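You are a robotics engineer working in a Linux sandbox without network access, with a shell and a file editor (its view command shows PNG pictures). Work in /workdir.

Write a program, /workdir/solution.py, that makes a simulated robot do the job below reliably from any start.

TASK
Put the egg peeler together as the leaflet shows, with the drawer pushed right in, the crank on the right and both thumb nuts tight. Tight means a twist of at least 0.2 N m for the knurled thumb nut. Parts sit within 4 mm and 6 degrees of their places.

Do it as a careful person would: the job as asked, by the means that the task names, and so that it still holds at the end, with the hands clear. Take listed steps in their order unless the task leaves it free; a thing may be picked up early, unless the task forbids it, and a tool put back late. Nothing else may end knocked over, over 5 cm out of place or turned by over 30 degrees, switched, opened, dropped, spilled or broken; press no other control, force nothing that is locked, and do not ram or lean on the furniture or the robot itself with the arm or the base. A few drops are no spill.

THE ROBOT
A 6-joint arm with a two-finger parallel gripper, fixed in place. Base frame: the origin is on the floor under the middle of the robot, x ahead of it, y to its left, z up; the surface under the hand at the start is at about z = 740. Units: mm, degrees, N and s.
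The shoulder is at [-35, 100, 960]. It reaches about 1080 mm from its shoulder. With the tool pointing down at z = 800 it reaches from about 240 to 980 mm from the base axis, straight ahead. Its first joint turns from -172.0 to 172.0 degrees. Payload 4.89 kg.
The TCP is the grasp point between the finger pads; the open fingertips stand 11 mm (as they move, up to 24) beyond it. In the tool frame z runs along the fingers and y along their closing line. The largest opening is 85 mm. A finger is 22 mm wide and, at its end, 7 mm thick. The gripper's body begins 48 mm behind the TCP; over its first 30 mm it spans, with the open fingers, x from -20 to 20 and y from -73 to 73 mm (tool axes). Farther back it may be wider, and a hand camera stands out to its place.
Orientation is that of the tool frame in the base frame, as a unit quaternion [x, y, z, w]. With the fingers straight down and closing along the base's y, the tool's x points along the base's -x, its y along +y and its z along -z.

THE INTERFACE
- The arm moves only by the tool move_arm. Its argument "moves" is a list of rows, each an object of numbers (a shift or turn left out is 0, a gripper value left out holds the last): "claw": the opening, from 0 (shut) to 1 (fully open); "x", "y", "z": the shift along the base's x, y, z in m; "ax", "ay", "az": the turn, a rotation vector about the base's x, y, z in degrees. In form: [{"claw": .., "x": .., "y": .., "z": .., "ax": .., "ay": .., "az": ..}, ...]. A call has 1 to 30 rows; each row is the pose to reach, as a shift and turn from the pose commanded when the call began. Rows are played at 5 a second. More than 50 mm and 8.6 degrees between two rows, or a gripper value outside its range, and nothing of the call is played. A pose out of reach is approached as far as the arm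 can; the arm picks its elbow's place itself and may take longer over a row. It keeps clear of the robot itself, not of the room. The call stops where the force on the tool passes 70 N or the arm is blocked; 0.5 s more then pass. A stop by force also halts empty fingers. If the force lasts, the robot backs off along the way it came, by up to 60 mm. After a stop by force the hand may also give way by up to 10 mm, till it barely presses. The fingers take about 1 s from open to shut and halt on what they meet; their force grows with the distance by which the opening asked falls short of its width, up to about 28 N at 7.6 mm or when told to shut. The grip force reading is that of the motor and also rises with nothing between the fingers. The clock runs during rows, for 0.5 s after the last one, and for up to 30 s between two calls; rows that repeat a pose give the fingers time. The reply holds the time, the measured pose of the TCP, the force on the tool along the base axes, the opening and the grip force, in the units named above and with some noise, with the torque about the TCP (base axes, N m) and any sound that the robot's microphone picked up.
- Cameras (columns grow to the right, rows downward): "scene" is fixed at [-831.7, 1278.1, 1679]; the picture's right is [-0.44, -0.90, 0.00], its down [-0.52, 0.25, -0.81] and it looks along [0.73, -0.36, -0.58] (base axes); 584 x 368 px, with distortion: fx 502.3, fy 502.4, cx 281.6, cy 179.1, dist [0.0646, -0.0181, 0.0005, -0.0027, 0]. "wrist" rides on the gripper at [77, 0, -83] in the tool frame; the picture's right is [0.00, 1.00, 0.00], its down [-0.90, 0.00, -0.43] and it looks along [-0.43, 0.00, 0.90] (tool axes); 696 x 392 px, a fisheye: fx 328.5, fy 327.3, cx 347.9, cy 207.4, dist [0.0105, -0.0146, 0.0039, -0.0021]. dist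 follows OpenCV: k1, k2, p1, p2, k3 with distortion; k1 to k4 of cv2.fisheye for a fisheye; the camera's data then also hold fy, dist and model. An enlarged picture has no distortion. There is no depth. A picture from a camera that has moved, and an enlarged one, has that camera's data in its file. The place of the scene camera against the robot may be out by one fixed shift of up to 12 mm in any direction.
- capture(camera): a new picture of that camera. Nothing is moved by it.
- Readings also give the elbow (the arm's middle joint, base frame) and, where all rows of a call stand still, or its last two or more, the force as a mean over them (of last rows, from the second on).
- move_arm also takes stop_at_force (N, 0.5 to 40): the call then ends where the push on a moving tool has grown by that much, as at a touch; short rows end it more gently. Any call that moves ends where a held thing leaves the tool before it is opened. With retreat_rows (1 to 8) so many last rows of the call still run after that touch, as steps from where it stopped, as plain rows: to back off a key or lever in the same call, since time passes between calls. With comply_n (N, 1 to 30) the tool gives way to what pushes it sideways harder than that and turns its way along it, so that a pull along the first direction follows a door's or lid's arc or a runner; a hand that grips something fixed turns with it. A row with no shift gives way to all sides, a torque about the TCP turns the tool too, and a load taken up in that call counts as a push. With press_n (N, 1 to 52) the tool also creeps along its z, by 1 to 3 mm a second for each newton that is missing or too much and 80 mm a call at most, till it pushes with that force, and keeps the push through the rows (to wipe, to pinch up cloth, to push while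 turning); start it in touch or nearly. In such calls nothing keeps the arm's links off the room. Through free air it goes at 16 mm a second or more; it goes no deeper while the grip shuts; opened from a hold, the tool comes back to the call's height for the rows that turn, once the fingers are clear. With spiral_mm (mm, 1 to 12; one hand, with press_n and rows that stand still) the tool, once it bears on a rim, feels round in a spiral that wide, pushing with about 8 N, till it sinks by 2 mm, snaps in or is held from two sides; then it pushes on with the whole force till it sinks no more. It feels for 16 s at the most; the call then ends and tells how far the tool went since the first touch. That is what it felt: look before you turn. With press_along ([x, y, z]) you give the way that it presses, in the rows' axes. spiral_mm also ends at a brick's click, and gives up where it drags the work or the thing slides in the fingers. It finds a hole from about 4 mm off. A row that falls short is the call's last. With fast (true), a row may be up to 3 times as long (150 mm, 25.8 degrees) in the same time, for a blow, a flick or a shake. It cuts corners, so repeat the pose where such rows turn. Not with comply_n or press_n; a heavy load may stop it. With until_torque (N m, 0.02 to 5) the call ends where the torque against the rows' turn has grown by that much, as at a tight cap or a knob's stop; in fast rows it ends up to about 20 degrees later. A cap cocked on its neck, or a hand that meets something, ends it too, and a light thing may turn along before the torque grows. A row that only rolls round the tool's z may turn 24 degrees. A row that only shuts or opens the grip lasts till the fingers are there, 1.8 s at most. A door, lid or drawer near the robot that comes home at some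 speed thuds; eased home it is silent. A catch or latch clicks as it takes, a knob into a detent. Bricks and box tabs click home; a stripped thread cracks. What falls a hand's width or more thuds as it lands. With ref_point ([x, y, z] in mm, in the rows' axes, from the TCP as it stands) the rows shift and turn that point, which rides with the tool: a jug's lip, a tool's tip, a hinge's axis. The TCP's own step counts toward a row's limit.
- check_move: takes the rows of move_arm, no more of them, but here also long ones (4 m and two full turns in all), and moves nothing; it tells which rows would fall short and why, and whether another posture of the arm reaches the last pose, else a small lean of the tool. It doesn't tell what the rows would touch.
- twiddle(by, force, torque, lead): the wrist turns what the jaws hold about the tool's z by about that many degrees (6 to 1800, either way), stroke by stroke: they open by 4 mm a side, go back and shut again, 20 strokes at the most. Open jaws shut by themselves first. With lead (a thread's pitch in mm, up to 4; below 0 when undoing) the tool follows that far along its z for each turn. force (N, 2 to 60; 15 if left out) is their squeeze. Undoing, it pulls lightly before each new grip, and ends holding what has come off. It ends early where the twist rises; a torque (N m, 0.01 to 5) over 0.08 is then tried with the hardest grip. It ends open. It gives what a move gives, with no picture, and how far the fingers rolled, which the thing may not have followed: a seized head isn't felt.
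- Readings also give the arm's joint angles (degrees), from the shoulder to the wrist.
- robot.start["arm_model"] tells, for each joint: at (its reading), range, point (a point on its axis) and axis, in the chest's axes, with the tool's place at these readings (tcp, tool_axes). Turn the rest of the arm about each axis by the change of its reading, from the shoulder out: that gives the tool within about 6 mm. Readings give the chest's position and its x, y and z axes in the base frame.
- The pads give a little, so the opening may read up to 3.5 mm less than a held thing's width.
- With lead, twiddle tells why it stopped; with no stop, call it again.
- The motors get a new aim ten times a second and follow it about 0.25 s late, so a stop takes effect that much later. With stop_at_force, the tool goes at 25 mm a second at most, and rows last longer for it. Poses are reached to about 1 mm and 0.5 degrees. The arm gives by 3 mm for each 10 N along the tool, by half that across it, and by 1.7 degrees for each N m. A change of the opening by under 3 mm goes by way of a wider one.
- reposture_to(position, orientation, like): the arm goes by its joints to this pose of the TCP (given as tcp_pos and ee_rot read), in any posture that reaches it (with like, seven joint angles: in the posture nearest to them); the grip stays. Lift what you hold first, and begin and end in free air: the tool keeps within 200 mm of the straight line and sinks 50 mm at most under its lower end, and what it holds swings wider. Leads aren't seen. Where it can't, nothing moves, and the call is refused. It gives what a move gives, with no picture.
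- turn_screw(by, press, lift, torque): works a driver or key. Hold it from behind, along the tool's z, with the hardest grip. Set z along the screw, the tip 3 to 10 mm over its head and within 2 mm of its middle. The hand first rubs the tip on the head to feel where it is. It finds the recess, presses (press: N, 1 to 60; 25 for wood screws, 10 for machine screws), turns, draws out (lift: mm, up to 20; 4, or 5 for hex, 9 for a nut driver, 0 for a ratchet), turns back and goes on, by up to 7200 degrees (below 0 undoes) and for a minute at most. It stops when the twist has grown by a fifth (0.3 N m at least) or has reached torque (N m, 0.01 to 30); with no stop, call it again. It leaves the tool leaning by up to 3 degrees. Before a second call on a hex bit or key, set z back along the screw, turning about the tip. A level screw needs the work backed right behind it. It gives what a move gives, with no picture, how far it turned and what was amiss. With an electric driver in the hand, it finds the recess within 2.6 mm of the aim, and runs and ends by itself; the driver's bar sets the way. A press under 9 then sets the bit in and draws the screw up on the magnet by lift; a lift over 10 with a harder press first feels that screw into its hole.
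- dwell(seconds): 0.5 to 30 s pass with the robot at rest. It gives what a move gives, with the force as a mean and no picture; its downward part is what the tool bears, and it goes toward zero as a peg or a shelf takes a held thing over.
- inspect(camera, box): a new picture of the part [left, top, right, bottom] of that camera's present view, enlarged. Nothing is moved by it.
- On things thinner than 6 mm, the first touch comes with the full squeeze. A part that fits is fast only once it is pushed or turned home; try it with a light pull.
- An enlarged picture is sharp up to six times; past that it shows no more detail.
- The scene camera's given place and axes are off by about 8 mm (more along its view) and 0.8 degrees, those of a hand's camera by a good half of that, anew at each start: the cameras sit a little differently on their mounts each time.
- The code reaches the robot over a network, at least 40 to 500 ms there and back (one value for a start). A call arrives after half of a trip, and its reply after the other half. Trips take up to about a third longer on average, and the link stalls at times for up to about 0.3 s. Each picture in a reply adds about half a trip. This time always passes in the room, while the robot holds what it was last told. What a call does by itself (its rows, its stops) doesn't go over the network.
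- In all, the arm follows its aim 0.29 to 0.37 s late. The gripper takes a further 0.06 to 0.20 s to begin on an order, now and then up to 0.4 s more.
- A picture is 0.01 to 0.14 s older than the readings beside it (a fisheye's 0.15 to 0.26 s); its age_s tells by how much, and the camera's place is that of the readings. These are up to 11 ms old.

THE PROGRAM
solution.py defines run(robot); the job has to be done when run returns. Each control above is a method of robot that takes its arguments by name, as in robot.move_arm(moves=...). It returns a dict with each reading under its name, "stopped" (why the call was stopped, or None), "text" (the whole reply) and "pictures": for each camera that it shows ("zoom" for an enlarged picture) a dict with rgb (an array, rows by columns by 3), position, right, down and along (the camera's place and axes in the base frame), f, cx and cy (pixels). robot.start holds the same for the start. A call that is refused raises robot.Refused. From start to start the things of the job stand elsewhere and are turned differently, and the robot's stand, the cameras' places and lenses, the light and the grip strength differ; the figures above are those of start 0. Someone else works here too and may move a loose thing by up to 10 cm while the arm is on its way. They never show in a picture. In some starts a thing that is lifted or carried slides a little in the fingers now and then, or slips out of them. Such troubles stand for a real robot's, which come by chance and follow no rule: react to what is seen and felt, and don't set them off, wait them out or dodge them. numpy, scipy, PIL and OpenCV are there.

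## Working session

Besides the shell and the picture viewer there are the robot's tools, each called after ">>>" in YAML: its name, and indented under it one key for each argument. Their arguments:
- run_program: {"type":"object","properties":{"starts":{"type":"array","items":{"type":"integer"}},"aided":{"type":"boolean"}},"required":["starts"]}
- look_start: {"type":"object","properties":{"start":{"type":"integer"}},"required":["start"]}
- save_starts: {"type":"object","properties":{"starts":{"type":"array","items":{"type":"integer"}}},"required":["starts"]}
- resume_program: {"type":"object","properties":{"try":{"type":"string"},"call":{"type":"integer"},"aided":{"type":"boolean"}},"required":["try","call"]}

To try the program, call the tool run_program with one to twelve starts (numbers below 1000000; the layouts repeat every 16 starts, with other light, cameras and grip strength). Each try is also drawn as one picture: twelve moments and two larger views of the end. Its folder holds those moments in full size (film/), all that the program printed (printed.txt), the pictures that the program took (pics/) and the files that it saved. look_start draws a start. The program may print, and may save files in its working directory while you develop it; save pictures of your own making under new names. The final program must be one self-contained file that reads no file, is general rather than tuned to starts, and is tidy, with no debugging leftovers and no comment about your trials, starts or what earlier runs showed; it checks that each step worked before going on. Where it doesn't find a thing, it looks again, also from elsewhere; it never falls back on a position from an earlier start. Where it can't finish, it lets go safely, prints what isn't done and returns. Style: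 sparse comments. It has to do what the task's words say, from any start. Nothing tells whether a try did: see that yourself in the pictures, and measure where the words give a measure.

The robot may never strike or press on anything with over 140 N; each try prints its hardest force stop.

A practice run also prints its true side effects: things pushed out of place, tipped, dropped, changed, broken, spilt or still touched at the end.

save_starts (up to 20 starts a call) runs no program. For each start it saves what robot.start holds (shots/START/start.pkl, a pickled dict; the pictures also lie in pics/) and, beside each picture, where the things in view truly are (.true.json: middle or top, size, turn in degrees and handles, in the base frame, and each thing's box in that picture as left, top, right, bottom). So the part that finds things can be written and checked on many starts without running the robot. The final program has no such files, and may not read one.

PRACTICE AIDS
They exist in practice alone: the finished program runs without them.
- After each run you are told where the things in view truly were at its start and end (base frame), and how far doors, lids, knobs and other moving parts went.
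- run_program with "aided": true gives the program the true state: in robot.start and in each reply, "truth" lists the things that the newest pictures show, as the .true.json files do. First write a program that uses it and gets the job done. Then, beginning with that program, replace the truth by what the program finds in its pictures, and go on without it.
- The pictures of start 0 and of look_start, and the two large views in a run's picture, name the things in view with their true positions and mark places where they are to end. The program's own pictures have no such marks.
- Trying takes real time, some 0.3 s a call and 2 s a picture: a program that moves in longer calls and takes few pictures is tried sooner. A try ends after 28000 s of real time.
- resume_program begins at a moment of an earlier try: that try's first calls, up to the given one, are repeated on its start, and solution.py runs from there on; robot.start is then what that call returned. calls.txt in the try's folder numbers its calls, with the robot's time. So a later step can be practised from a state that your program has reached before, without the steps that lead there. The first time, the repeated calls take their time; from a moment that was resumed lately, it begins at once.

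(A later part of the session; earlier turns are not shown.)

```bash
cd /workdir; cat src/e_arm.py src/f_bench.py
```

```text
# ---------------------------------------------------------------- the arm

MAX_GAP, SWING_RADIUS = 85.0, 740.0


class Arm:
    """Moves the tool along straight paths, and takes the hand camera's pictures."""

    def __init__(self, robot):
        self.robot, self.reading = robot, robot.start
        self.aim, self.landings = self.T, np.full(2, 4)
        self.mount = np.eye(4)
        self.lens = View(robot.start['pictures']['wrist'])
        self.lens_shift = self.lens.eye - (self.T @ CAMERA)[:3, 3]
        model = robot.start['arm_model']
        points, axis = np.array(model['point']), np.array(model['axis'][1])
        flat = points - np.outer(points @ axis, axis)
        self.shoulder = points[0] + robot.start['chest position']
        self.span = norm(flat[3] - flat[1]) + norm(flat[4] - flat[3])
        self.offset, self.wrist = (points[6] - points[0]) @ axis, norm(flat[6] - flat[4] - (flat[6] - flat[4])[2] * Z)
        self.length = (points[4] - model['tcp']) @ -np.array(model['tool_axes'][2])

    @property
    def T(self):
        T = pose(*self.reading['tcp_pos'])
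        T[:3, :3] = Rotation.from_quat(self.reading['ee_rot']).as_matrix()
        return T

    @property
    def gap(self):
        return self.reading['finger_gap']

    @property
    def force(self):
        return np.array(self.reading.get('mean force', self.reading['ft_force']))

    @property
    def torque(self):
        return np.array(self.reading['ft_torque'])

    @property
    def relaxed(self):
        return norm(self.force) < 5 and norm(self.torque) < 0.4

    def posture(self, T):
        """The first and last joint's angles at T, and the reach that is left."""
        w = T[:3, 3] - self.length * T[:3, 2] - self.shoulder
        first = bearing(w) - np.degrees(np.arcsin(min(1.0, self.offset / norm(w[:2]))))
        side = direction(first + 90)
        link = unit(np.cross(side, T[:3, 2]))
        last = np.degrees(np.arctan2(np.cross(link, T[:3, 0]) @ T[:3, 2], link @ T[:3, 0]))
        return first, last, self.span - norm(w + self.wrist * link - self.offset * side)

    def reaches(self, T, spare=6.0, turn=170.0):
        _, last, left = self.posture(T)
        return left > spare and abs(last) < turn and norm(T[:2, 3] - self.shoulder[:2]) > 260

    def outward(self, point):
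        return bearing(point[:2] - self.shoulder[:2])

    def within_reach(self, T):
        """T drawn toward the base as far as it takes."""
        T = T.copy()
        while self.posture(T)[2] < 8 and norm(T[:2, 3] - self.shoulder[:2]) > 300:
            T[:3, 3] -= 5 * direction(self.outward(T[:3, 3]))
        return T

    def unwound(self, T):
        first, last, _ = self.posture(T)
        angles = tool_angles(T)
        angles[0] = first - last + wrap(angles[0] - first + last)
        return np.r_[T[:3, 3], angles]

    def call(self, name, **arguments):
        try:
            self.reading = getattr(self.robot, name)(**arguments)
        except self.robot.Refused as error:
            raise Trouble(f'{name} was refused: {error}')
        return self.reading

    def lose_aim(self):
        self.aim, self.landings = self.T, np.ones(2, int)

    def play(self, poses, gap=None, **options):
        """One call; returns why it stopped, or None."""
        rows = []
        for T in poses:
            turn = Rotation.from_matrix(T[:3, :3] @ self.aim[:3, :3].T).as_rotvec(degrees=True)
            values = map(float, [*(T[:3, 3] - self.aim[:3, 3]) / 1000, *turn])
            rows.append(dict(zip(('x', 'y', 'z', 'ax', 'ay', 'az'), values)))
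            if gap is not None:
                rows[-1]['claw'] = float(np.clip(gap / MAX_GAP, 0, 1))
        start = self.aim
        stopped = self.call('move_arm', moves=rows, **options)['stopped']
        self.aim = poses[-1].copy()
        if stopped and 'left the tool' in stopped:
            self.lose_aim()
            raise Trouble('it slipped out of the fingers')
        if stopped:
            way = unit(self.aim[:3, 3] - start[:3, 3])
            self.aim[:3, 3] += way * ((self.T - self.aim)[:3, 3] @ way)
        miss = untwist(inv(self.aim) @ self.T).reshape(2, 3)
        astray = (norm(miss) > [3, 1.5]).any()
        if astray and (stopped or self.relaxed):
            self.lose_aim()
        elif not stopped and self.relaxed:
            # The motors land about their aim, so the mean landing tells where that aim is.
            moved = np.max([norm(untwist(inv(start) @ T).reshape(2, 3)) for T in poses], 0) > [10, 3]
            self.landings = np.minimum(self.landings + moved, 10)
            self.aim = self.aim @ twist((miss * (moved / self.landings)[:, None]).ravel())
        return stopped

    def move(self, *targets, gap=None, step=45.0, turn=8.0, rest=1, free=False, **options):
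        """Straight through the targets. Only in free air may the wrist take the long way round."""
        poses, a = [], self.unwound(self.aim)
        for target in targets:
            b = self.unwound(target)
            if not free and (abs(b[3] - a[3]) > 180 or self.posture(target)[2] < 0):
                raise Trouble('a pose is out of reach')
            n = int(max(1, np.ceil(norm(b[:3] - a[:3]) / step), np.ceil(np.abs(b[3:] - a[3:]).sum() / turn)))
            poses += [tool(v[:3], *v[3:]) for v in np.linspace(a, b, n + 1)[1:]]
            a = b
        poses += poses[-1:] * rest
        while poses:
            turned = [norm(untwist(inv(self.aim) @ T)[3:]) for T in poses[:30]]
            n = next((i for i, angle in enumerate(turned) if angle > 165), len(turned))
            stopped = self.play(poses[:n], gap, **options)
            if stopped:
                return stopped
            poses = poses[n:]
        return None

    def go(self, *targets, **options):
        stopped = self.move(*targets, **options)
        if stopped:
            raise Trouble(f'the arm was stopped: {stopped}')

    def grip(self, gap):
        self.play([self.aim] * 3, gap)
        return self.gap

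    def drawn_in(self, T, radius):
        T = self.within_reach(T)
        T[:3, 3] -= max(0.0, norm(T[:2, 3] - self.shoulder[:2]) - radius) * direction(self.outward(T[:3, 3]))
        return T

    def travel(self, target, height, **options):
        """Up to the height, across, and down to the target; wide turns are made nearer to the base."""
        def column(T):
            rise = max(0.0, height - T[2, 3])
            top = self.within_reach(raised(T, rise))
            while rise > 0 and self.posture(raised(T, rise))[2] < 8:
                rise -= 5
            return [raised(T, max(rise, 0)), top, self.drawn_in(top, SWING_RADIUS) if wide else top]
        change = self.unwound(target) - self.unwound(self.aim)
        wide = abs(change[3]) > 25 or norm(change[:2]) > 200
        way = [self.aim, *column(self.aim), *column(target)[::-1], target]
        self.go(*[b for a, b in zip(way, way[1:]) if np.abs(a - b).max() > 1e-3] or [target], free=True, **options)

    def square_up(self, T, tolerance):
        """Swings the wrist to and fro until it lands on T's heading."""
        self.go(T)
        for attempt in range(10):
            if abs(untwist(self.T @ inv(T))[5]) < tolerance:
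                break
            self.go(T @ pose(yaw=(3.5 + 0.3 * attempt) * (-1) ** attempt), T)

    def look(self, points=None, whole=False):
        """The whole picture, or enlarged: the part of it that holds the points, or its whole middle."""
        if points is None and not whole:
            picture = self.robot.capture(camera='wrist')['pictures']['wrist']
        else:
            self.lens.T = self.T @ CAMERA @ self.mount
            size = np.array(self.lens.rgb.shape[1::-1])
            uv = np.array([(0, 0), size]) if whole else self.lens.project(points)
            low, high = (uv.min(0) - 12).clip([120, 0], size - [180, 60]), (uv.max(0) + 12).clip(60, size - [120, 0])
            box = [int(v) for v in (*low, *np.maximum(high, low + 60))]
            picture = self.robot.inspect(camera='wrist', box=box)['pictures']['zoom']
        view = View({**picture, 'position': picture['position'] - self.lens_shift}, None, self.gap, self.mount)
        view.hand = view.given @ inv(CAMERA)
        return view

    def viewpoint(self, target, distance, yaw, pitch, floor):
        """A pose above the floor level from which the camera sees the target, leaning outward if reach asks for it."""
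        axis = np.cross(direction(self.outward(target)), Z)
        for extra, angle in itertools.product(range(0, 400, 20), range(0, 50, 5)):
            T = twist(np.r_[0, 0, 0, axis * angle]) @ tool((0, 0, 0), yaw, pitch)
            T[:3, 3] = target - apply(T @ CAMERA, (distance + extra) * np.array([0, -0.17, 0.98]))
            if self.reaches(T) and T[2, 3] >= floor:
                return T
        return None


# ---------------------------------------------------------------- what lies where

TABLE, WOOD_TOP = 740.0, 23.0


class Part:
    def __init__(self, shape, T):
        self.shape, self.T, self.stubborn = shape, T, 0.0

    def __iter__(self):
        return iter((self.shape, self.T))


def frame_box(F):
    return apply(F, list(itertools.product((-WALL_OUT, WALL_OUT), (-HALF_DEPTH, HALF_DEPTH), (0, WALL_TOP))))


class Bench:
    """The frame, the parts in it and about it, and maps of the rest of the table."""

    def __init__(self, arm):
        self.arm, self.F, self.loose, self.fitted = arm, None, [], []
        self.missing = [kind.shape for kind in KINDS.values() for _ in range(kind.count)]
        scene = View(arm.robot.start['pictures']['scene'])
        self.middle = arm.outward(scene.on_level(scene.centre, TABLE))
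        self.tours, self.calibrated = 0, False

    @property
    def table(self):
        return TABLE if self.F is None else self.F[2, 3]

    @property
    def top(self):
        """The level of the highest thing that the hand passes over."""
        return max(apply(T, shape.points)[:, 2].max() for shape, T in self.built())

    def built(self):
        return [(FRAME, self.F), *((shape, self.F @ T) for shape, T in self.fitted)]

    def things(self, but=None):
        return [*self.built()[but is FRAME:], *(part for part in self.loose if part is not but)]

    def polar(self, radius, angle, z):
        return self.arm.shoulder * [1, 1, 0] + radius * direction(self.middle + angle) + z * Z

    def tour(self):
        """Whole pictures from three arcs over the table; each tour takes them from other places."""
        arm, views = self.arm, []
        aside, inward = (0, 11, -11, 22, -22)[self.tours % 5], 50 * (self.tours % 2)
        self.tours += 1
        for radius, pitch, fan in ((520, -3, (-28, 0, 28)), (690, 0, (22, 0, -22)), (865, 8, (-30, -10, 10, 30))):
            for angle in np.add(fan, aside):
                T = arm.within_reach(tool(self.polar(radius - inward, angle, TABLE + 310), self.middle + angle, pitch))
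                if views:
                    arm.go(T, rest=2)
                else:
                    arm.travel(T, TABLE + 310, gap=6, rest=2)
                views.append(arm.look())
        return views

    def frame_views(self, F, sides, hang=None):
        """Pictures of the frame. A held part hangs so far under the tool; without one the fingers are opened."""
        arm, views, centre = self.arm, [], apply(F, 90 * Z)
        floor = max(TABLE + 230, self.top + 36 + (hang or 24) if self.calibrated else 0)
        for turn, pitch, distance in sides:
            T = arm.viewpoint(centre, distance, arm.outward(centre) + turn, pitch, floor)
            if T is not None:
                arm.travel(T, floor + 20, gap=None if hang else MAX_GAP, rest=2)
                views.append(arm.look(footprint(FRAME, F, 15 * self.calibrated)))
        return views

    def find_frame(self, wide):
        """Finds the frame and, by it, how the camera sits on the hand."""
        centre = self.polar(720, 0, TABLE)
        rough = Survey(wide, TABLE, centre).frame(Grid([centre], 620, 3))
        if rough is None:
            return []
        views = self.frame_views(rough, ((-140, -30, 280), (-75, 0, 250), (0, -25, 340), (0, 15, 240), (75, 0, 250)))
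        fit = calibrate(rough, views[2::-1] + views[3:], wide)
        note('calibrate', fit)  #dev
        if fit.support > 0.5:
            self.F, self.arm.mount, self.calibrated = fit.T, fit.mount, True
        return views

    def follow_frame(self, guess, hang=None):
        """Measures the frame anew near the guess; returns whether it is there."""
        views = self.frame_views(guess, ((-75, 0, 230), (0, -10, 260), (75, 0, 230)), hang)
        T = scan(FRAME, guess, views, (30, 30, 0, 0, 0, 12), (2, 2, 1, 1, 1, 1.5))
        others = [(shape, T @ seat) for shape, seat in self.fitted]
        fit = refine(FRAME, T, views, (5, 5, 0, 0, 0, 3), others)
        note('follow', fit, untwist(inv(guess) @ fit.T))  #dev
        if fit.support > 0.45:
            self.F = fit.T
        return fit.support > 0.45

    def survey(self, needed):
        """Finds the frame and the loose parts, and looks again from elsewhere while a needed one is missing."""
        wide, placed = [], False
        for _ in range(3):
            wide += self.tour()
            if not placed:
                placed = self.calibrated and self.follow_frame(self.F)
            if not placed:
                self.calibrated = False
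                self.find_frame(wide)
                placed = self.calibrated
            if placed:
                self.read(wide)
                if all(len(self.of(shape)) >= self.missing.count(shape) for shape in needed):
                    return
        if not placed:
            raise Trouble('the frame is not to be seen')

    def of(self, shape):
        return [part for part in self.loose if part.shape is shape]

    def read(self, views):
        centre = self.polar(720, 0, self.table)
        grid = self.grid = Grid([centre], 620, 3)
        survey = Survey(views, self.table, centre)
        survey.mask(frame_box(self.F))
        radius = norm(grid.xy - self.arm.shoulder[:2])
        allowed = (radius > 330) & (radius < 1200) & ~grid.hull(footprint(FRAME, self.F, 3))
        self.loose = [Part(*found) for found in survey.parts(self.missing, grid, allowed, self.built())]
        note('loose', [(p.shape.name, untwist(p.T)[[0, 1, 2, 5]].round(1).tolist()) for p in self.loose])  #dev
        self.map_table(Survey(views, self.table, centre))

    def map_table(self, survey):
        """Tells the open table from wooden rests and from unknown things, which count as tall."""
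        grid, base = self.grid, self.arm.shoulder * [1, 1, 0]
        boxes = [frame_box(self.F), *(footprint(*part) for part in self.loose)]
        wood = ndimage.binary_opening(survey.share(grid.level(self.table + 12), WOOD) > 0.5, disc(1))
        labels, _ = ndimage.label(wood)
        near = labels[grid.distance(grid.hull(np.vstack(boxes))) < 60]
        self.wood = ndimage.binary_fill_holes(wood & np.isin(labels, near))
        known = np.any([self.wood, *(grid.hull(footprint(*thing)) for thing in self.things())], 0)
        bare = survey.bare(grid)
        table = areas(ndimage.binary_opening(bare, disc(4))) * grid.cell ** 2 > 30000
        other = ~table & (grid.distance(known) > 16) & (grid.distance(survey.screened(grid, boxes)) > 8)
        labels, _ = ndimage.label(other, np.ones((3, 3)))
        rough = np.bincount(labels.ravel(), ~bare.ravel())[labels] * grid.cell ** 2
        centres = np.array([T[:3, 3] for _, T in self.things()])
        beyond = grid.hull(np.vstack([*boxes, base + 1.8 * (centres - base)]))
        unknown = areas((labels > 0) & (rough > 3000) & beyond) * grid.cell ** 2 > 3000
        unknown = np.any([unknown[grid.index(base[:2] + k * (grid.xy - base[:2]))] for k in np.arange(1, 0.8, -0.01)], 0)
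        self.unknown = (grid.distance(grid.distance(unknown) > 60) > 60) & beyond & ~known
        self.open = beyond & ~self.unknown & ~self.wood
        heights = np.minimum(60 + 2.0 * grid.distance(~self.unknown), 270)
        self.tall = np.dstack([grid.xy, self.table + heights, 0 * heights])[::3, ::3][self.unknown[::3, ::3]]

    def obstacles(self, but=None, wood=True):
        """Points with radii that outline all things."""
        points = [np.c_[apply(T, shape.points), shape.radii] for shape, T in self.things(but)]
        if wood:
            points.append(np.insert(self.grid.level(self.table + WOOD_TOP)[self.wood][::3], 3, 0, axis=1))
        return np.vstack([*points, self.tall])

    def free_places(self, part, frames):
        """Poses on the open table for the part, with costs, away from the frame at any of these poses."""
        grid, rest = self.grid, KINDS[part.shape].on_table
        swept = np.any([grid.hull(footprint(FRAME, F)) for F in frames], 0)
        taken = swept | ~self.open | (norm(grid.xy - self.arm.shoulder[:2]) > 960)
        if part.shape is not DRAWER:
            taken |= grid.hull(apply(frames[-1], rectangle((-170, 170), (-250 if DRAWER in self.missing else -80, 65))))
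        room = grid.distance(np.any([taken, *(grid.hull(footprint(*thing)) for thing in self.things(part))], 0))
        elbow = grid.distance(grid.hull(footprint(FRAME, frames[-1])) | grid.hull(footprint(FRAME, self.F)) | self.unknown)
        cells = grid.level(self.table)[::4, ::4].reshape(-1, 3)
        radius = norm(cells[:, :2] - self.arm.shoulder[:2])
        cells = cells[(radius > 400) & (radius < 890)]
        low, high = np.sort(footprint(part.shape, rest), axis=0)[[0, -1]]
        patch = rectangle(*(np.linspace(a, b, 2 + int((b - a) / 15)) for a, b in zip(low[:2], high[:2])))
        places = []
        for yaw in range(0, KINDS[part.shape].period or 1, 15):
            for turn in {0, 180 * (part.shape is DRAWER)}:
                T = pose(yaw=yaw + turn)
                margin = room[grid.index(cells[:, None] + apply(T, patch))].min(1)
                pinch = cells + apply(T, (0, -70 * (part.shape is DRAWER), 0))
                cost = (0.04 * (35 - margin).clip(0) + 0.03 * (100 - elbow[grid.index(pinch)]).clip(0)
                        + norm(cells - part.T[:3, 3]) / 600 + 0.01 * (norm(pinch[:, :2] - self.arm.shoulder[:2]) - 840).clip(0))
                places += [(pose(*cells[i]) @ T @ rest, cost[i]) for i in np.argsort(cost)[:4] if margin[i] > 10]
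        return sorted(places, key=lambda place: place[1])[:20]
```

```bash
cd /workdir; cat src/g_grips.py src/h_plan.py src/i_hand.py
```

```text
# ---------------------------------------------------------------- choosing a grip

PICK_PLAY, RELEASE_PLAY = 12.0, 8.0


def hand_boxes(gap):
    """Half of the hand as boxes that run back from a front face: x range, y range, front."""
    tip, half = tip_length(gap), gap / 2
    return np.array([(-11, 11, half, half + 7, tip), (-11, 11, half, half + 14, tip - 8),
                     (-18, 18, half, half + 30, tip - 36), (-20, 20, 0, 58 + 0.18 * gap, -48),
                     (-55, 38, 0, 32, -70), (-28, 28, 0, 38, -70), (0, 100, 0, 25, -65), (-70, 70, 0, 70, -185)])


def clearance(T, gap, points, table):
    """The least distance of the hand at T from the points and from the table."""
    x0, x1, y0, y1, front = hand_boxes(gap).T
    points = points[norm(points[:, :2] - T[:2, 3] + 80 * T[:2, 2]) < 170]
    lowest = T[2, 3] + np.minimum(T[2, 0] * x0, T[2, 0] * x1) - abs(T[2, 1]) * y1 + T[2, 2] * front
    x, y, z = ((points[:, :3] - T[:3, 3]) @ T[:3, :3]).T[..., None].astype(np.float32)
    gaps = np.array([np.maximum(x0 - x, x - x1), np.maximum(y0 - abs(y), abs(y) - y1), z - front])
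    distance = np.sqrt((gaps.clip(0) ** 2).sum(0)) + gaps.max(0).clip(None, 0) - points[:, 3:]
    return min(distance.min(initial=np.inf), lowest.min() - table + 1)


class Grip:
    """A pinch, in the part's axes; the fingertips reach depth beyond its point."""

    def __init__(self, point, yaw, width, depth, pitch=0.0, roll=0.0, cost=0.0):
        self.width, self.pitch, self.cost = width, pitch, cost
        self.pinch = tool(point, yaw, pitch, roll)
        self.ahead = tip_length(width) - depth
        self.T = self.pinch @ pose(z=-self.ahead)


def upright_grips(point, yaws, width, depth, pitches, slack=0.0, cost=0.0):
    """Grips whose lowest corner is level with that of the unpitched one, give or take the slack."""
    return [Grip(point, yaw, width, depth - max(0.0, 11 * np.sin(np.radians(abs(pitch))) - slack), pitch, cost=cost)
            for yaw in yaws for size in pitches for pitch in {size, -size}]


def round_grips(xs, yaws):
    return [Grip((x, 0, 0), yaw, 29.6, depth, pitch, cost=0.1 * (8 - depth) + 0.02 * abs(x - xs[0]))
            for x in xs for yaw in yaws for depth in (8, 4) for pitch in range(-24, 25, 8)]


def rolled(grip, roll):
    grip.pinch, grip.T = pose(roll=roll) @ grip.pinch, pose(roll=roll) @ grip.T
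    return grip


FLIPS = [pose(), pose(yaw=180)]
ALL_ROUND = [pose(yaw=yaw) for yaw in range(0, 360, 15)]
SYMMETRIES = {DRAWER: [pose()], SPIRAL: [pose()], BAR: FLIPS, GUARD: FLIPS, PIPE: FLIPS, NUT: ALL_ROUND,
              FUNNEL: ALL_ROUND, ROLLER: [flip @ pose(roll=roll) for flip in FLIPS for roll in range(-36, 37, 6)]}
GRIPS = {
    DRAWER: upright_grips((0, -70.75, 21), (0, 180), 24.5, 12, (0, 10, 20), 2),
    ROLLER: round_grips((0,), (0,)),
    SPIRAL: [rolled(grip, roll) for roll in range(-180, 180, 8) for grip in round_grips((25,), (0, 180))],
    BAR: [grip for x in (0, -20, 20, -36, 36) for grip in upright_grips((x, 0, 8), (0,), 18, 5, (0, 8, 16, 24), 0, abs(x) / 40)],
    NUT: upright_grips((0, 0, 9.5), (0,), 24.6, 5.5, (0, 10, 20, 30), 2),
    GUARD: upright_grips((-12, 0, 61), (0,), 3.6, 14, (0, 10, 20), 5),
    PIPE: upright_grips((0, 0, 82), (90,), 19.2, 7.5, (0, 8, 16, 24), 5),
    FUNNEL: upright_grips((0, 0, 54), (0,), 52.6, 10, (0, 8, 16, 24), 5)}


class Transfer:
    """The best way to take a part to one of several poses, each given with its cost."""

    def __init__(self, bench, part, targets, lift, grips=None):
        self.bench, self.part, self.cost = bench, part, np.inf
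        on_rest = part.shape is ROLLER and part.T[2, 3] > bench.table + 18
        here, there = bench.obstacles(part, not on_rest), bench.obstacles(part)
        sources = [(part.T @ symmetry, 0.0) for symmetry in SYMMETRIES[part.shape]]
        for grip in sorted(grips or GRIPS[part.shape], key=lambda grip: grip.cost + 0.03 * abs(grip.pitch)):
            limit = self.cost - grip.cost
            first, source = self.best(sources, grip, PICK_PLAY, here, 40, limit)
            second, target = self.best(targets, grip, RELEASE_PLAY, there, lift, limit - first)
            if first + second < limit:
                self.cost, self.grip, self.source, self.target = grip.cost + first + second, grip, source, target

    def best(self, options, grip, play, points, lift, limit):
        arm, best = self.bench.arm, (np.inf, None)
        for P, cost in options:
            T = P @ grip.T
            cost += 0.03 * lean(T)
            if cost < min(limit, best[0]) and all(arm.reaches(t, 8, 166) for t in (T, raised(T, lift), T @ pose(z=-65))):
                room = clearance(T, grip.width + play, points, self.bench.table)
                cost += 0.3 * max(0.0, 4 - room) ** 2 + 0.02 * max(0.0, 15 - room) + abs(arm.posture(T)[1]) / 1000
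                best = min(best, (cost, P), key=lambda option: option[0])
        return best


class Held:
    """A part in the fingers. As a shape it has the axes of the pinch, so that a fit turns it about the pads."""

    def __init__(self, part, grip):
        self.part, self.grip = part, grip
        self.local = inv(grip.pinch)
        self.points = apply(self.local, part.shape.points)
        self.pinch = pose(z=grip.ahead)

    @property
    def T(self):
        """The part in the tool's axes."""
        return self.pinch @ self.local

    def outline(self, eye):
        points, tangents, hues = self.part.shape.outline(apply(self.grip.pinch, eye))
        return apply(self.local, points), tangents @ self.local[:3, :3].T, hues


# ---------------------------------------------------------------- planning room for the drawer

MOVING_COST = {DRAWER: 2.5, NUT: 1.5, BAR: 1.3, ROLLER: 2.0, SPIRAL: 3.0, FUNNEL: 6.0}


class FramePlan:
    """Where to walk the frame to, so that its front is free and within reach, and which parts to put aside for it.

    The frame is too heavy to lift. It turns in steps about pivots near its middle, so each step may also shift it.
    """
    CELL, HALF, TURN, TURNS = 5.0, 36, 7.5, 48

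    def __init__(self, bench):
        self.bench, self.parts = bench, [part for part in bench.loose if part.shape in MOVING_COST]
        self.grid = grid = Grid([bench.F[:3, 3]], self.CELL * (self.HALF + 64), self.CELL)
        at = bench.grid.index(grid.xy)
        standing = [footprint(*part) for part in bench.loose if part.shape not in MOVING_COST]
        tall = np.any([bench.unknown[at], *map(grid.hull, standing)], 0)
        masks = [tall | ~bench.open[at], tall, *(grid.hull(footprint(*part)) for part in self.parts)]
        self.spectra = fft.rfft2(np.array(masks, np.float32))
        self.inner = slice(64, 64 + 2 * self.HALF + 1)
        self.centres = grid.xy[self.inner, self.inner]
        self.bits = 1 << np.arange(len(self.parts))
        costs = [MOVING_COST[part.shape] + part.stubborn for part in self.parts]
        self.weights = ((np.arange(1 << len(self.parts))[:, None] & self.bits) > 0) @ costs
        _, _, cost, mask = (a[self.HALF, self.HALF] for a in self.layer(0, 3))
        self.cost, self.path = cost + self.weights[mask], []
        if self.cost > 1:
            mask = self.search(mask)
        self.aside = [part for part, bit in zip(self.parts, self.bits) if mask & bit]

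    def overlap(self, yaw, *rectangles):
        """For each place of the frame, the area that each mask has within these rectangles of the frame's."""
        middle = pose(*self.centres[self.HALF, self.HALF], 0, yaw)
        stamp = np.any([self.grid.hull(apply(middle, rectangle(*r))) for r in rectangles], 0).astype(np.float32)
        areas = fft.irfft2(self.spectra * fft.rfft2(fft.ifftshift(stamp)).conj())
        return np.rint(areas[:, self.inner, self.inner]) * self.CELL ** 2

    def layer(self, turn, margin):
        """For one heading: the cost of passing and the parts in the way, and the same for staying there."""
        yaw = heading(self.bench.F) + turn * self.TURN
        x, y = WALL_OUT + margin, HALF_DEPTH + margin
        body = self.overlap(yaw, ((-x, x), (-y, y)))
        about = self.overlap(yaw, ((-x - 35, x + 35), (-y - 35, y + 35)))
        way = self.overlap(yaw, ((-100 - margin, 100 + margin), (-196 - margin, 0)), ((-22 - margin, 22 + margin), (-232 - margin, 0)))
        air = self.overlap(yaw, ((-105, 105), (-270, 0)), ((0, 170 + margin), (-15, 95)))

        def radius(x, y):
            return norm(self.centres + apply(pose(yaw=yaw), (x, y, 0))[:2] - self.bench.arm.shoulder[:2])
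        passing = body[0] / 100 + about[0] / 1e5 + 0.05 * (radius(0, 0) - 880).clip(0)
        beyond = np.max([radius(0, 0) - 850, radius(0, -215) - 910, radius(-POST_X, -POST_Y) - 890,
                         radius(POST_X, -POST_Y) - 890, 420 - radius(0, -270)], 0) + margin
        staying = way[0] / 10 + (air[1] + about[1]) / 1000 + 2 * beyond.clip(0) + 0.01 * (beyond + 40).clip(0)
        blocking = way[2:] > 0
        for i, part in enumerate(self.parts):
            blocking[i] = blocking[i] & (part.shape is not DRAWER) | (air[2 + i] > 0) & (part.shape is FUNNEL)
            pinch = apply(part.T, (0, -70 * (part.shape is DRAWER), 0))[:2]
            local = (pinch - self.centres) @ pose(yaw=yaw)[:2, :2]
            room = norm((np.abs(local) - [WALL_OUT, HALF_DEPTH]).clip(0))
            staying += ~blocking[i] * (0.008 * (80 - room).clip(0))
            blocking[i] |= room < 36 + margin
        return passing, np.tensordot(self.bits, body[2:] > 0, 1), staying, np.tensordot(self.bits, blocking, 1)

    def shifts(self, turn):
        """The cells by which a step may shift the frame: more across its panels than along them."""
        cells = np.array(list(itertools.product(range(-2, 3), repeat=2)))
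        local = cells * self.CELL @ pose(yaw=heading(self.bench.F) + turn * self.TURN)[:2, :2]
        return cells[norm(local / [5.5, 12.0]) <= 1]

    def search(self, best_mask):
        """Sweeps through the headings once for each grip, carrying along which parts each way disturbs."""
        passing, touched, staying, blocking = map(np.array, zip(*(self.layer(turn, 9) for turn in range(self.TURNS))))
        cost, mask = np.full(passing.shape, np.inf), np.zeros(passing.shape, int)
        cost[0, self.HALF, self.HALF] = 0
        sweeps = []
        for _ in range(4):
            results = [self.sweep(cost + 1, mask.copy(), sense, passing, touched) for sense in (1, -1)]
            totals = [c + self.weights[m] for c, m, _ in results]
            which = (totals[1] < totals[0]).astype(int)
            cost, mask = (np.choose(which, [result[k] for result in results]) for k in (0, 1))
            sweeps.append((which, [result[2] for result in results]))
            total = cost + staying + self.weights[mask | blocking]
            end = np.unravel_index(total.argmin(), total.shape)
            if total[end] < self.cost:
                self.cost, self.path = total[end], self.trace(end, sweeps)
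                best_mask = mask[end] | blocking[end]
        return best_mask

    def sweep(self, cost, mask, sense, passing, touched):
        came = np.full(cost.shape + (2,), 99, np.int8)
        for k in range(self.TURNS + self.TURNS // 2):
            a, b = k * sense % self.TURNS, (k + 1) * sense % self.TURNS
            padded, marks = np.pad(cost[a], 2, constant_values=np.inf), np.pad(mask[a], 2)
            for shift in self.shifts((k + 0.5) * sense):
                window = tuple(slice(2 - d, 2 - d + len(cost[a])) for d in shift)
                c, m = padded[window] + passing[b] + 0.09 + 0.004 * shift @ shift, marks[window] | touched[b]
                better = c + self.weights[m] < cost[b] + self.weights[mask[b]]
                cost[b][better], mask[b][better], came[b][better] = c[better], m[better], shift
        return cost, mask, came

    def trace(self, state, sweeps):
        """The way to a state, as (sense, pose) after each step."""
        path = []
        for which, came in sweeps[::-1]:
            sense, came = 1 - 2 * which[state], came[which[state]]
            while came[state][0] != 99:
                turn, *cell = state
                path.append((sense, pose(*self.centres[tuple(cell)], self.bench.table, heading(self.bench.F) + turn * self.TURN)))
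                state = ((turn - sense) % self.TURNS, *(cell - came[state]))
        return path[::-1]


# ---------------------------------------------------------------- picking, carrying and seating

PLAY_IN_HAND = {SPIRAL: (2, 2, 2, 4, 2, 3), PIPE: (0.5, 0.2, 0.7, 0.4, 1, 2), DRAWER: (2, 0.3, 1.5, 1, 2, 0.3),
                FUNNEL: (0.7, 0.2, 1, 0.3, 1, 0), NUT: (0.7, 0.1, 0.3, 0, 1, 0), ROLLER: (2, 0.1, 2, 0, 3, 0.1)}
SPINDLES = {PIPE: Z, SPIRAL: X}


def deviation(shape, T, P):
    """How far the shape at T is from P, at its worst point; turns about its own axis do not count."""
    axis = {ROLLER: [1, 0, 0], SPIRAL: [1, 0, 0], NUT: [0, 0, 1], FUNNEL: [0, 0, 1]}.get(shape, [1, 1, 1])
    return norm(apply(T, shape.points * axis) - apply(P, shape.points * axis)).max()


class Hand:
    def __init__(self, bench):
        self.bench, self.arm, self.held = bench, bench.arm, None

    def pinches(self, width):
        return max(width - 4.5, 1.5) < self.arm.gap < width + 3.5

    @property
    def hang(self):
        """How far the fingers or what they hold reach under the tool."""
        if not self.held:
            return 24.0
        return max(24.0, -footprint(self.held.part.shape, pose(z=-self.arm.T[2, 3]) @ self.arm.T @ self.held.T)[:, 2].min())

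    def cruise(self):
        """The tool's level at which what it holds passes over everything."""
        return self.bench.top + 22 + self.hang

    def spot(self, part):
        """Measures the part in a close picture."""
        (shape, T), others = part, self.bench.things(part)
        view, turns = self.arm.look(footprint(shape, T, 15)), bool(KINDS[shape].period)
        guess = scan(shape, T, [view], (8, 8, 0, 0, 0, 4 * turns), (1, 1, 1, 1, 1, 0.5), others)
        fit = refine(shape, guess, [view], (3, 3, 0, 3 * (shape is SPIRAL), 0, 2 * turns), others)
        note('spot', shape.name, fit, untwist(inv(T) @ fit.T), view=view, draw=[(shape, fit.T)])  #dev
        if fit.support < (0.35 if shape is SPIRAL else 0.55):
            raise Trouble(f'the {shape.name} is not where it was')
        part.T = fit.T

    def pick(self, transfer):
        arm, part, grip = self.arm, transfer.part, transfer.grip
        symmetry = inv(part.T) @ transfer.source
        hover = arm.within_reach(transfer.source @ grip.T @ pose(z=-100))
        arm.travel(hover, self.cruise(), gap=grip.width + PICK_PLAY, rest=2)
        self.spot(part)
        part.T = part.T @ symmetry
        goal = part.T @ grip.T
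        arm.go(goal @ pose(z=-65), rest=0)
        stopped = arm.move(goal, step=5, stop_at_force=5)
        note('descend', stopped, untwist(inv(goal) @ arm.T), arm.force)  #dev
        if stopped:
            if (inv(goal) @ arm.T)[2, 3] < -3:
                raise Trouble(f'the fingers met something above the {part.shape.name}')
            arm.go(arm.aim @ pose(z=-1.5))
        arm.grip(0)
        note('grip', arm.gap, grip.width, arm.reading['finger_force'], arm.force)  #dev
        if not self.pinches(grip.width):
            raise Trouble(f'the fingers missed the {part.shape.name}')
        self.held = Held(part, grip)
        self.held.pinch = twist(untwist(inv(arm.T) @ goal) * [1, 0, 1, 0, 1, 0]) @ self.held.pinch
        self.bench.loose.remove(part)
        top = raised(arm.aim, 30)
        if arm.move(top, step=5, stop_at_force=14, rest=3) and arm.move(top, step=2, stop_at_force=14, rest=3):
            raise Trouble(f'the {part.shape.name} does not come up')
        note('lifted', arm.gap, arm.force, arm.torque)  #dev

    def let_go(self):
        arm, width = self.arm, self.held.grip.width
        self.held = None
        arm.grip(width + RELEASE_PLAY)
        arm.go(arm.within_reach(arm.aim @ pose(z=-70)), step=20)

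    def measure_held(self, view):
        """Updates how the part lies in the fingers, where it may have slid."""
        held = self.held
        shape = held.part.shape
        if not self.pinches(held.grip.width):
            raise Trouble(f'the {shape.name} is not in the fingers')
        play = PLAY_IN_HAND.get(shape, (1, 0.1, 0.4, 0.2, 1, 0.1))
        start = view.hand @ held.pinch
        fits = [refine(held, start, [view], play)]
        for angle in range(-24, 25, 3) if shape in SPINDLES else (0,):
            spun = start @ twist(np.r_[0, 0, 0, angle * held.local[:3, :3] @ SPINDLES.get(shape, Z)])
            slid = scan(held, spun, [view], (10, 0, 12, 0, 14, 0), (1, 1, 1, 1, 1, 1))
            fits.append(refine(held, slid, [view], np.maximum(play, [2, 0, 3, 0, 2, 0])))
        fit = max(fits, key=lambda fit: fit.count * (fit.support - 0.4 + 0.08 * (fit is fits[0])))
        note('held', shape.name, fits[0], untwist(inv(start) @ fits[0].T), *([] if fit is fits[0] else ['SLID', fit, untwist(inv(start) @ fit.T)]), view=view, draw=[(held, fit.T)])  #dev
        if fit.support > 0.3:
            held.pinch = inv(view.hand) @ fit.T

    def present(self, seat, height):
        """Carries the part over its seat and measures both it and the frame."""
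        arm, bench, held = self.arm, self.bench, self.held
        for _ in range(3):
            hover = bench.F @ pose(-0.4 * seat[0, 3], 0, height) @ seat @ inv(held.T)
            arm.travel(arm.within_reach(hover), self.cruise(), rest=2)
            view = arm.look(whole=held.part.shape is not DRAWER)
            self.measure_held(view)
            others = [*bench.built()[1:], (held.part.shape, view.hand @ held.T)]
            fit = refine(FRAME, bench.F, [view], (2, 2, 0, 0, 0, 0.5), others)
            note('frame', fit, untwist(inv(bench.F) @ fit.T), view=view, draw=[(FRAME, fit.T)], others=others)  #dev
            shift = norm(untwist(inv(bench.F) @ fit.T)[[0, 1, 5]] * [1, 1, 2])
            if fit.count < 60 or fit.support > 0.5 and shift < 1.2:
                return
            if not bench.follow_frame(bench.F, self.hang):
                break
        raise Trouble('the frame is not where it was')

    def lower(self, P, entry, tip=(0, 0, 0), tolerance=0.15):
        """Lowers the part to P, circling lightly where it bears; its tip meets its guides entry mm above P.

        Returns whether it went in.
        """
        arm, held = self.arm, self.held
        target, point = apply(P, tip), apply(held.T, tip)
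        clear = max(entry, self.bench.top - target[2]) + 14
        arm.square_up(raised(P @ inv(held.T), clear), tolerance)
        seated, weight, moment = arm.aim.copy(), arm.force, arm.torque
        seated[:3, 3] = target - arm.T[:3, :3] @ point

        def offset():
            return apply(arm.T, point) - target

        def sink(level, step, force):
            stopped = arm.move(pose(*centre, level) @ seated, step=step, stop_at_force=force, rest=3)
            note('sunk', bool(stopped), offset(), untwist(inv(P) @ arm.T @ held.T)[3:], arm.force - weight, (arm.torque - moment) @ arm.T[:3, :3])  #dev
            return stopped or (arm.force - weight)[2] > 2 or abs((arm.torque - moment) @ arm.T[:3, 1]) > 0.09

        centre, radii = np.zeros(2), [1.3, 2.0, 2.7, 1.6, 2.3, 3.0]
        arm.go(raised(seated, clear), rest=0)
        blocked, deep = sink(entry + 4, 5, 4), 0
        while offset()[2] > 1.5 and deep < 3:
            inside = offset()[2] < entry - 5
            if blocked:
                if not radii:
                    break
                radius, level, deep = radii.pop(0), offset()[2] - 1.2, deep + inside
                circle = [pose(*radius * direction(a)[:2], level) @ seated for a in np.linspace(0, 360, int(5.5 * radius) + 1)]
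                caught = arm.move(*circle, pose(z=level) @ seated, stop_at_force=7, rest=0)
                centre = offset()[:2] if caught else np.zeros(2)
                note('circled', radius, bool(caught), offset())  #dev
            depth = 3 if blocked and not inside else 14 if inside else 7
            blocked = sink(max(offset()[2] - depth, -1.5), 2.5 if inside else 1, 6 if inside else 3)
        if offset()[2] < max(entry - 5, 1.5):
            return True
        arm.move(raised(arm.aim, clear - offset()[2]), step=5, stop_at_force=14)
        return False

    def set_down(self, P):
        """Puts the held part on the table or back on its rest."""
        arm, part = self.arm, self.held.part
        arm.travel(arm.within_reach(raised(P @ inv(self.held.T), self.bench.top - P[2, 3] + 30)), self.cruise(), rest=2)
        self.measure_held(arm.look(whole=True))
        if not self.lower(P, 16 if part.shape in (PIPE, GUARD, FUNNEL) else 10, tolerance=1.0):
            raise Trouble(f'the {part.shape.name} cannot be set down')
        part.T = P
        self.bench.loose.append(part)
        self.let_go()

    def confirm(self, shape, seat):
        """Checks in pictures from two sides that the part sits in the frame, and books it there."""
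        arm, bench = self.arm, self.bench
        P, others = bench.F @ seat, bench.built()
        arm.go(arm.within_reach(raised(arm.aim, 40)), rest=2)
        views = [arm.look(footprint(shape, P, 12))]
        centre = apply(P, shape.points.mean(0))
        yaws = [tool_angles(arm.aim)[0] + turn for turn in ((70, -70) if shape is not DRAWER else (40, -40))]
        T = arm.viewpoint(centre, 230, min(yaws, key=lambda yaw: abs(wrap(yaw - arm.outward(centre)))), 10, self.cruise() + 45)
        if T is not None:
            arm.travel(T, T[2, 3], gap=MAX_GAP, rest=2)
            views.append(arm.look(footprint(shape, P, 12)))
        guesses = [P @ pose(roll=roll) for roll in range(-30, 31, 6)] if shape is SPIRAL else [P]
        guess = max(guesses, key=lambda T: refine(shape, T, views, (1, 0.5, 0.5, 2, 0, 0), others, (1.0,)).support)
        fit = refine(shape, guess, views, (3, 3, 3, 2, 2, 2), others, (3, 2, 1.2, 0.7, 0.4, 0.3))
        note('confirm', shape.name, fit, untwist(inv(P) @ fit.T), deviation(shape, fit.T, P), view=views[0], draw=[(shape, fit.T)], others=others)  #dev
        note('  second', view=views[-1], draw=[(shape, fit.T)], others=others)  #dev
        return fit.support > (0.3 if shape is SPIRAL else 0.5) and deviation(shape, fit.T, P) < 4
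```

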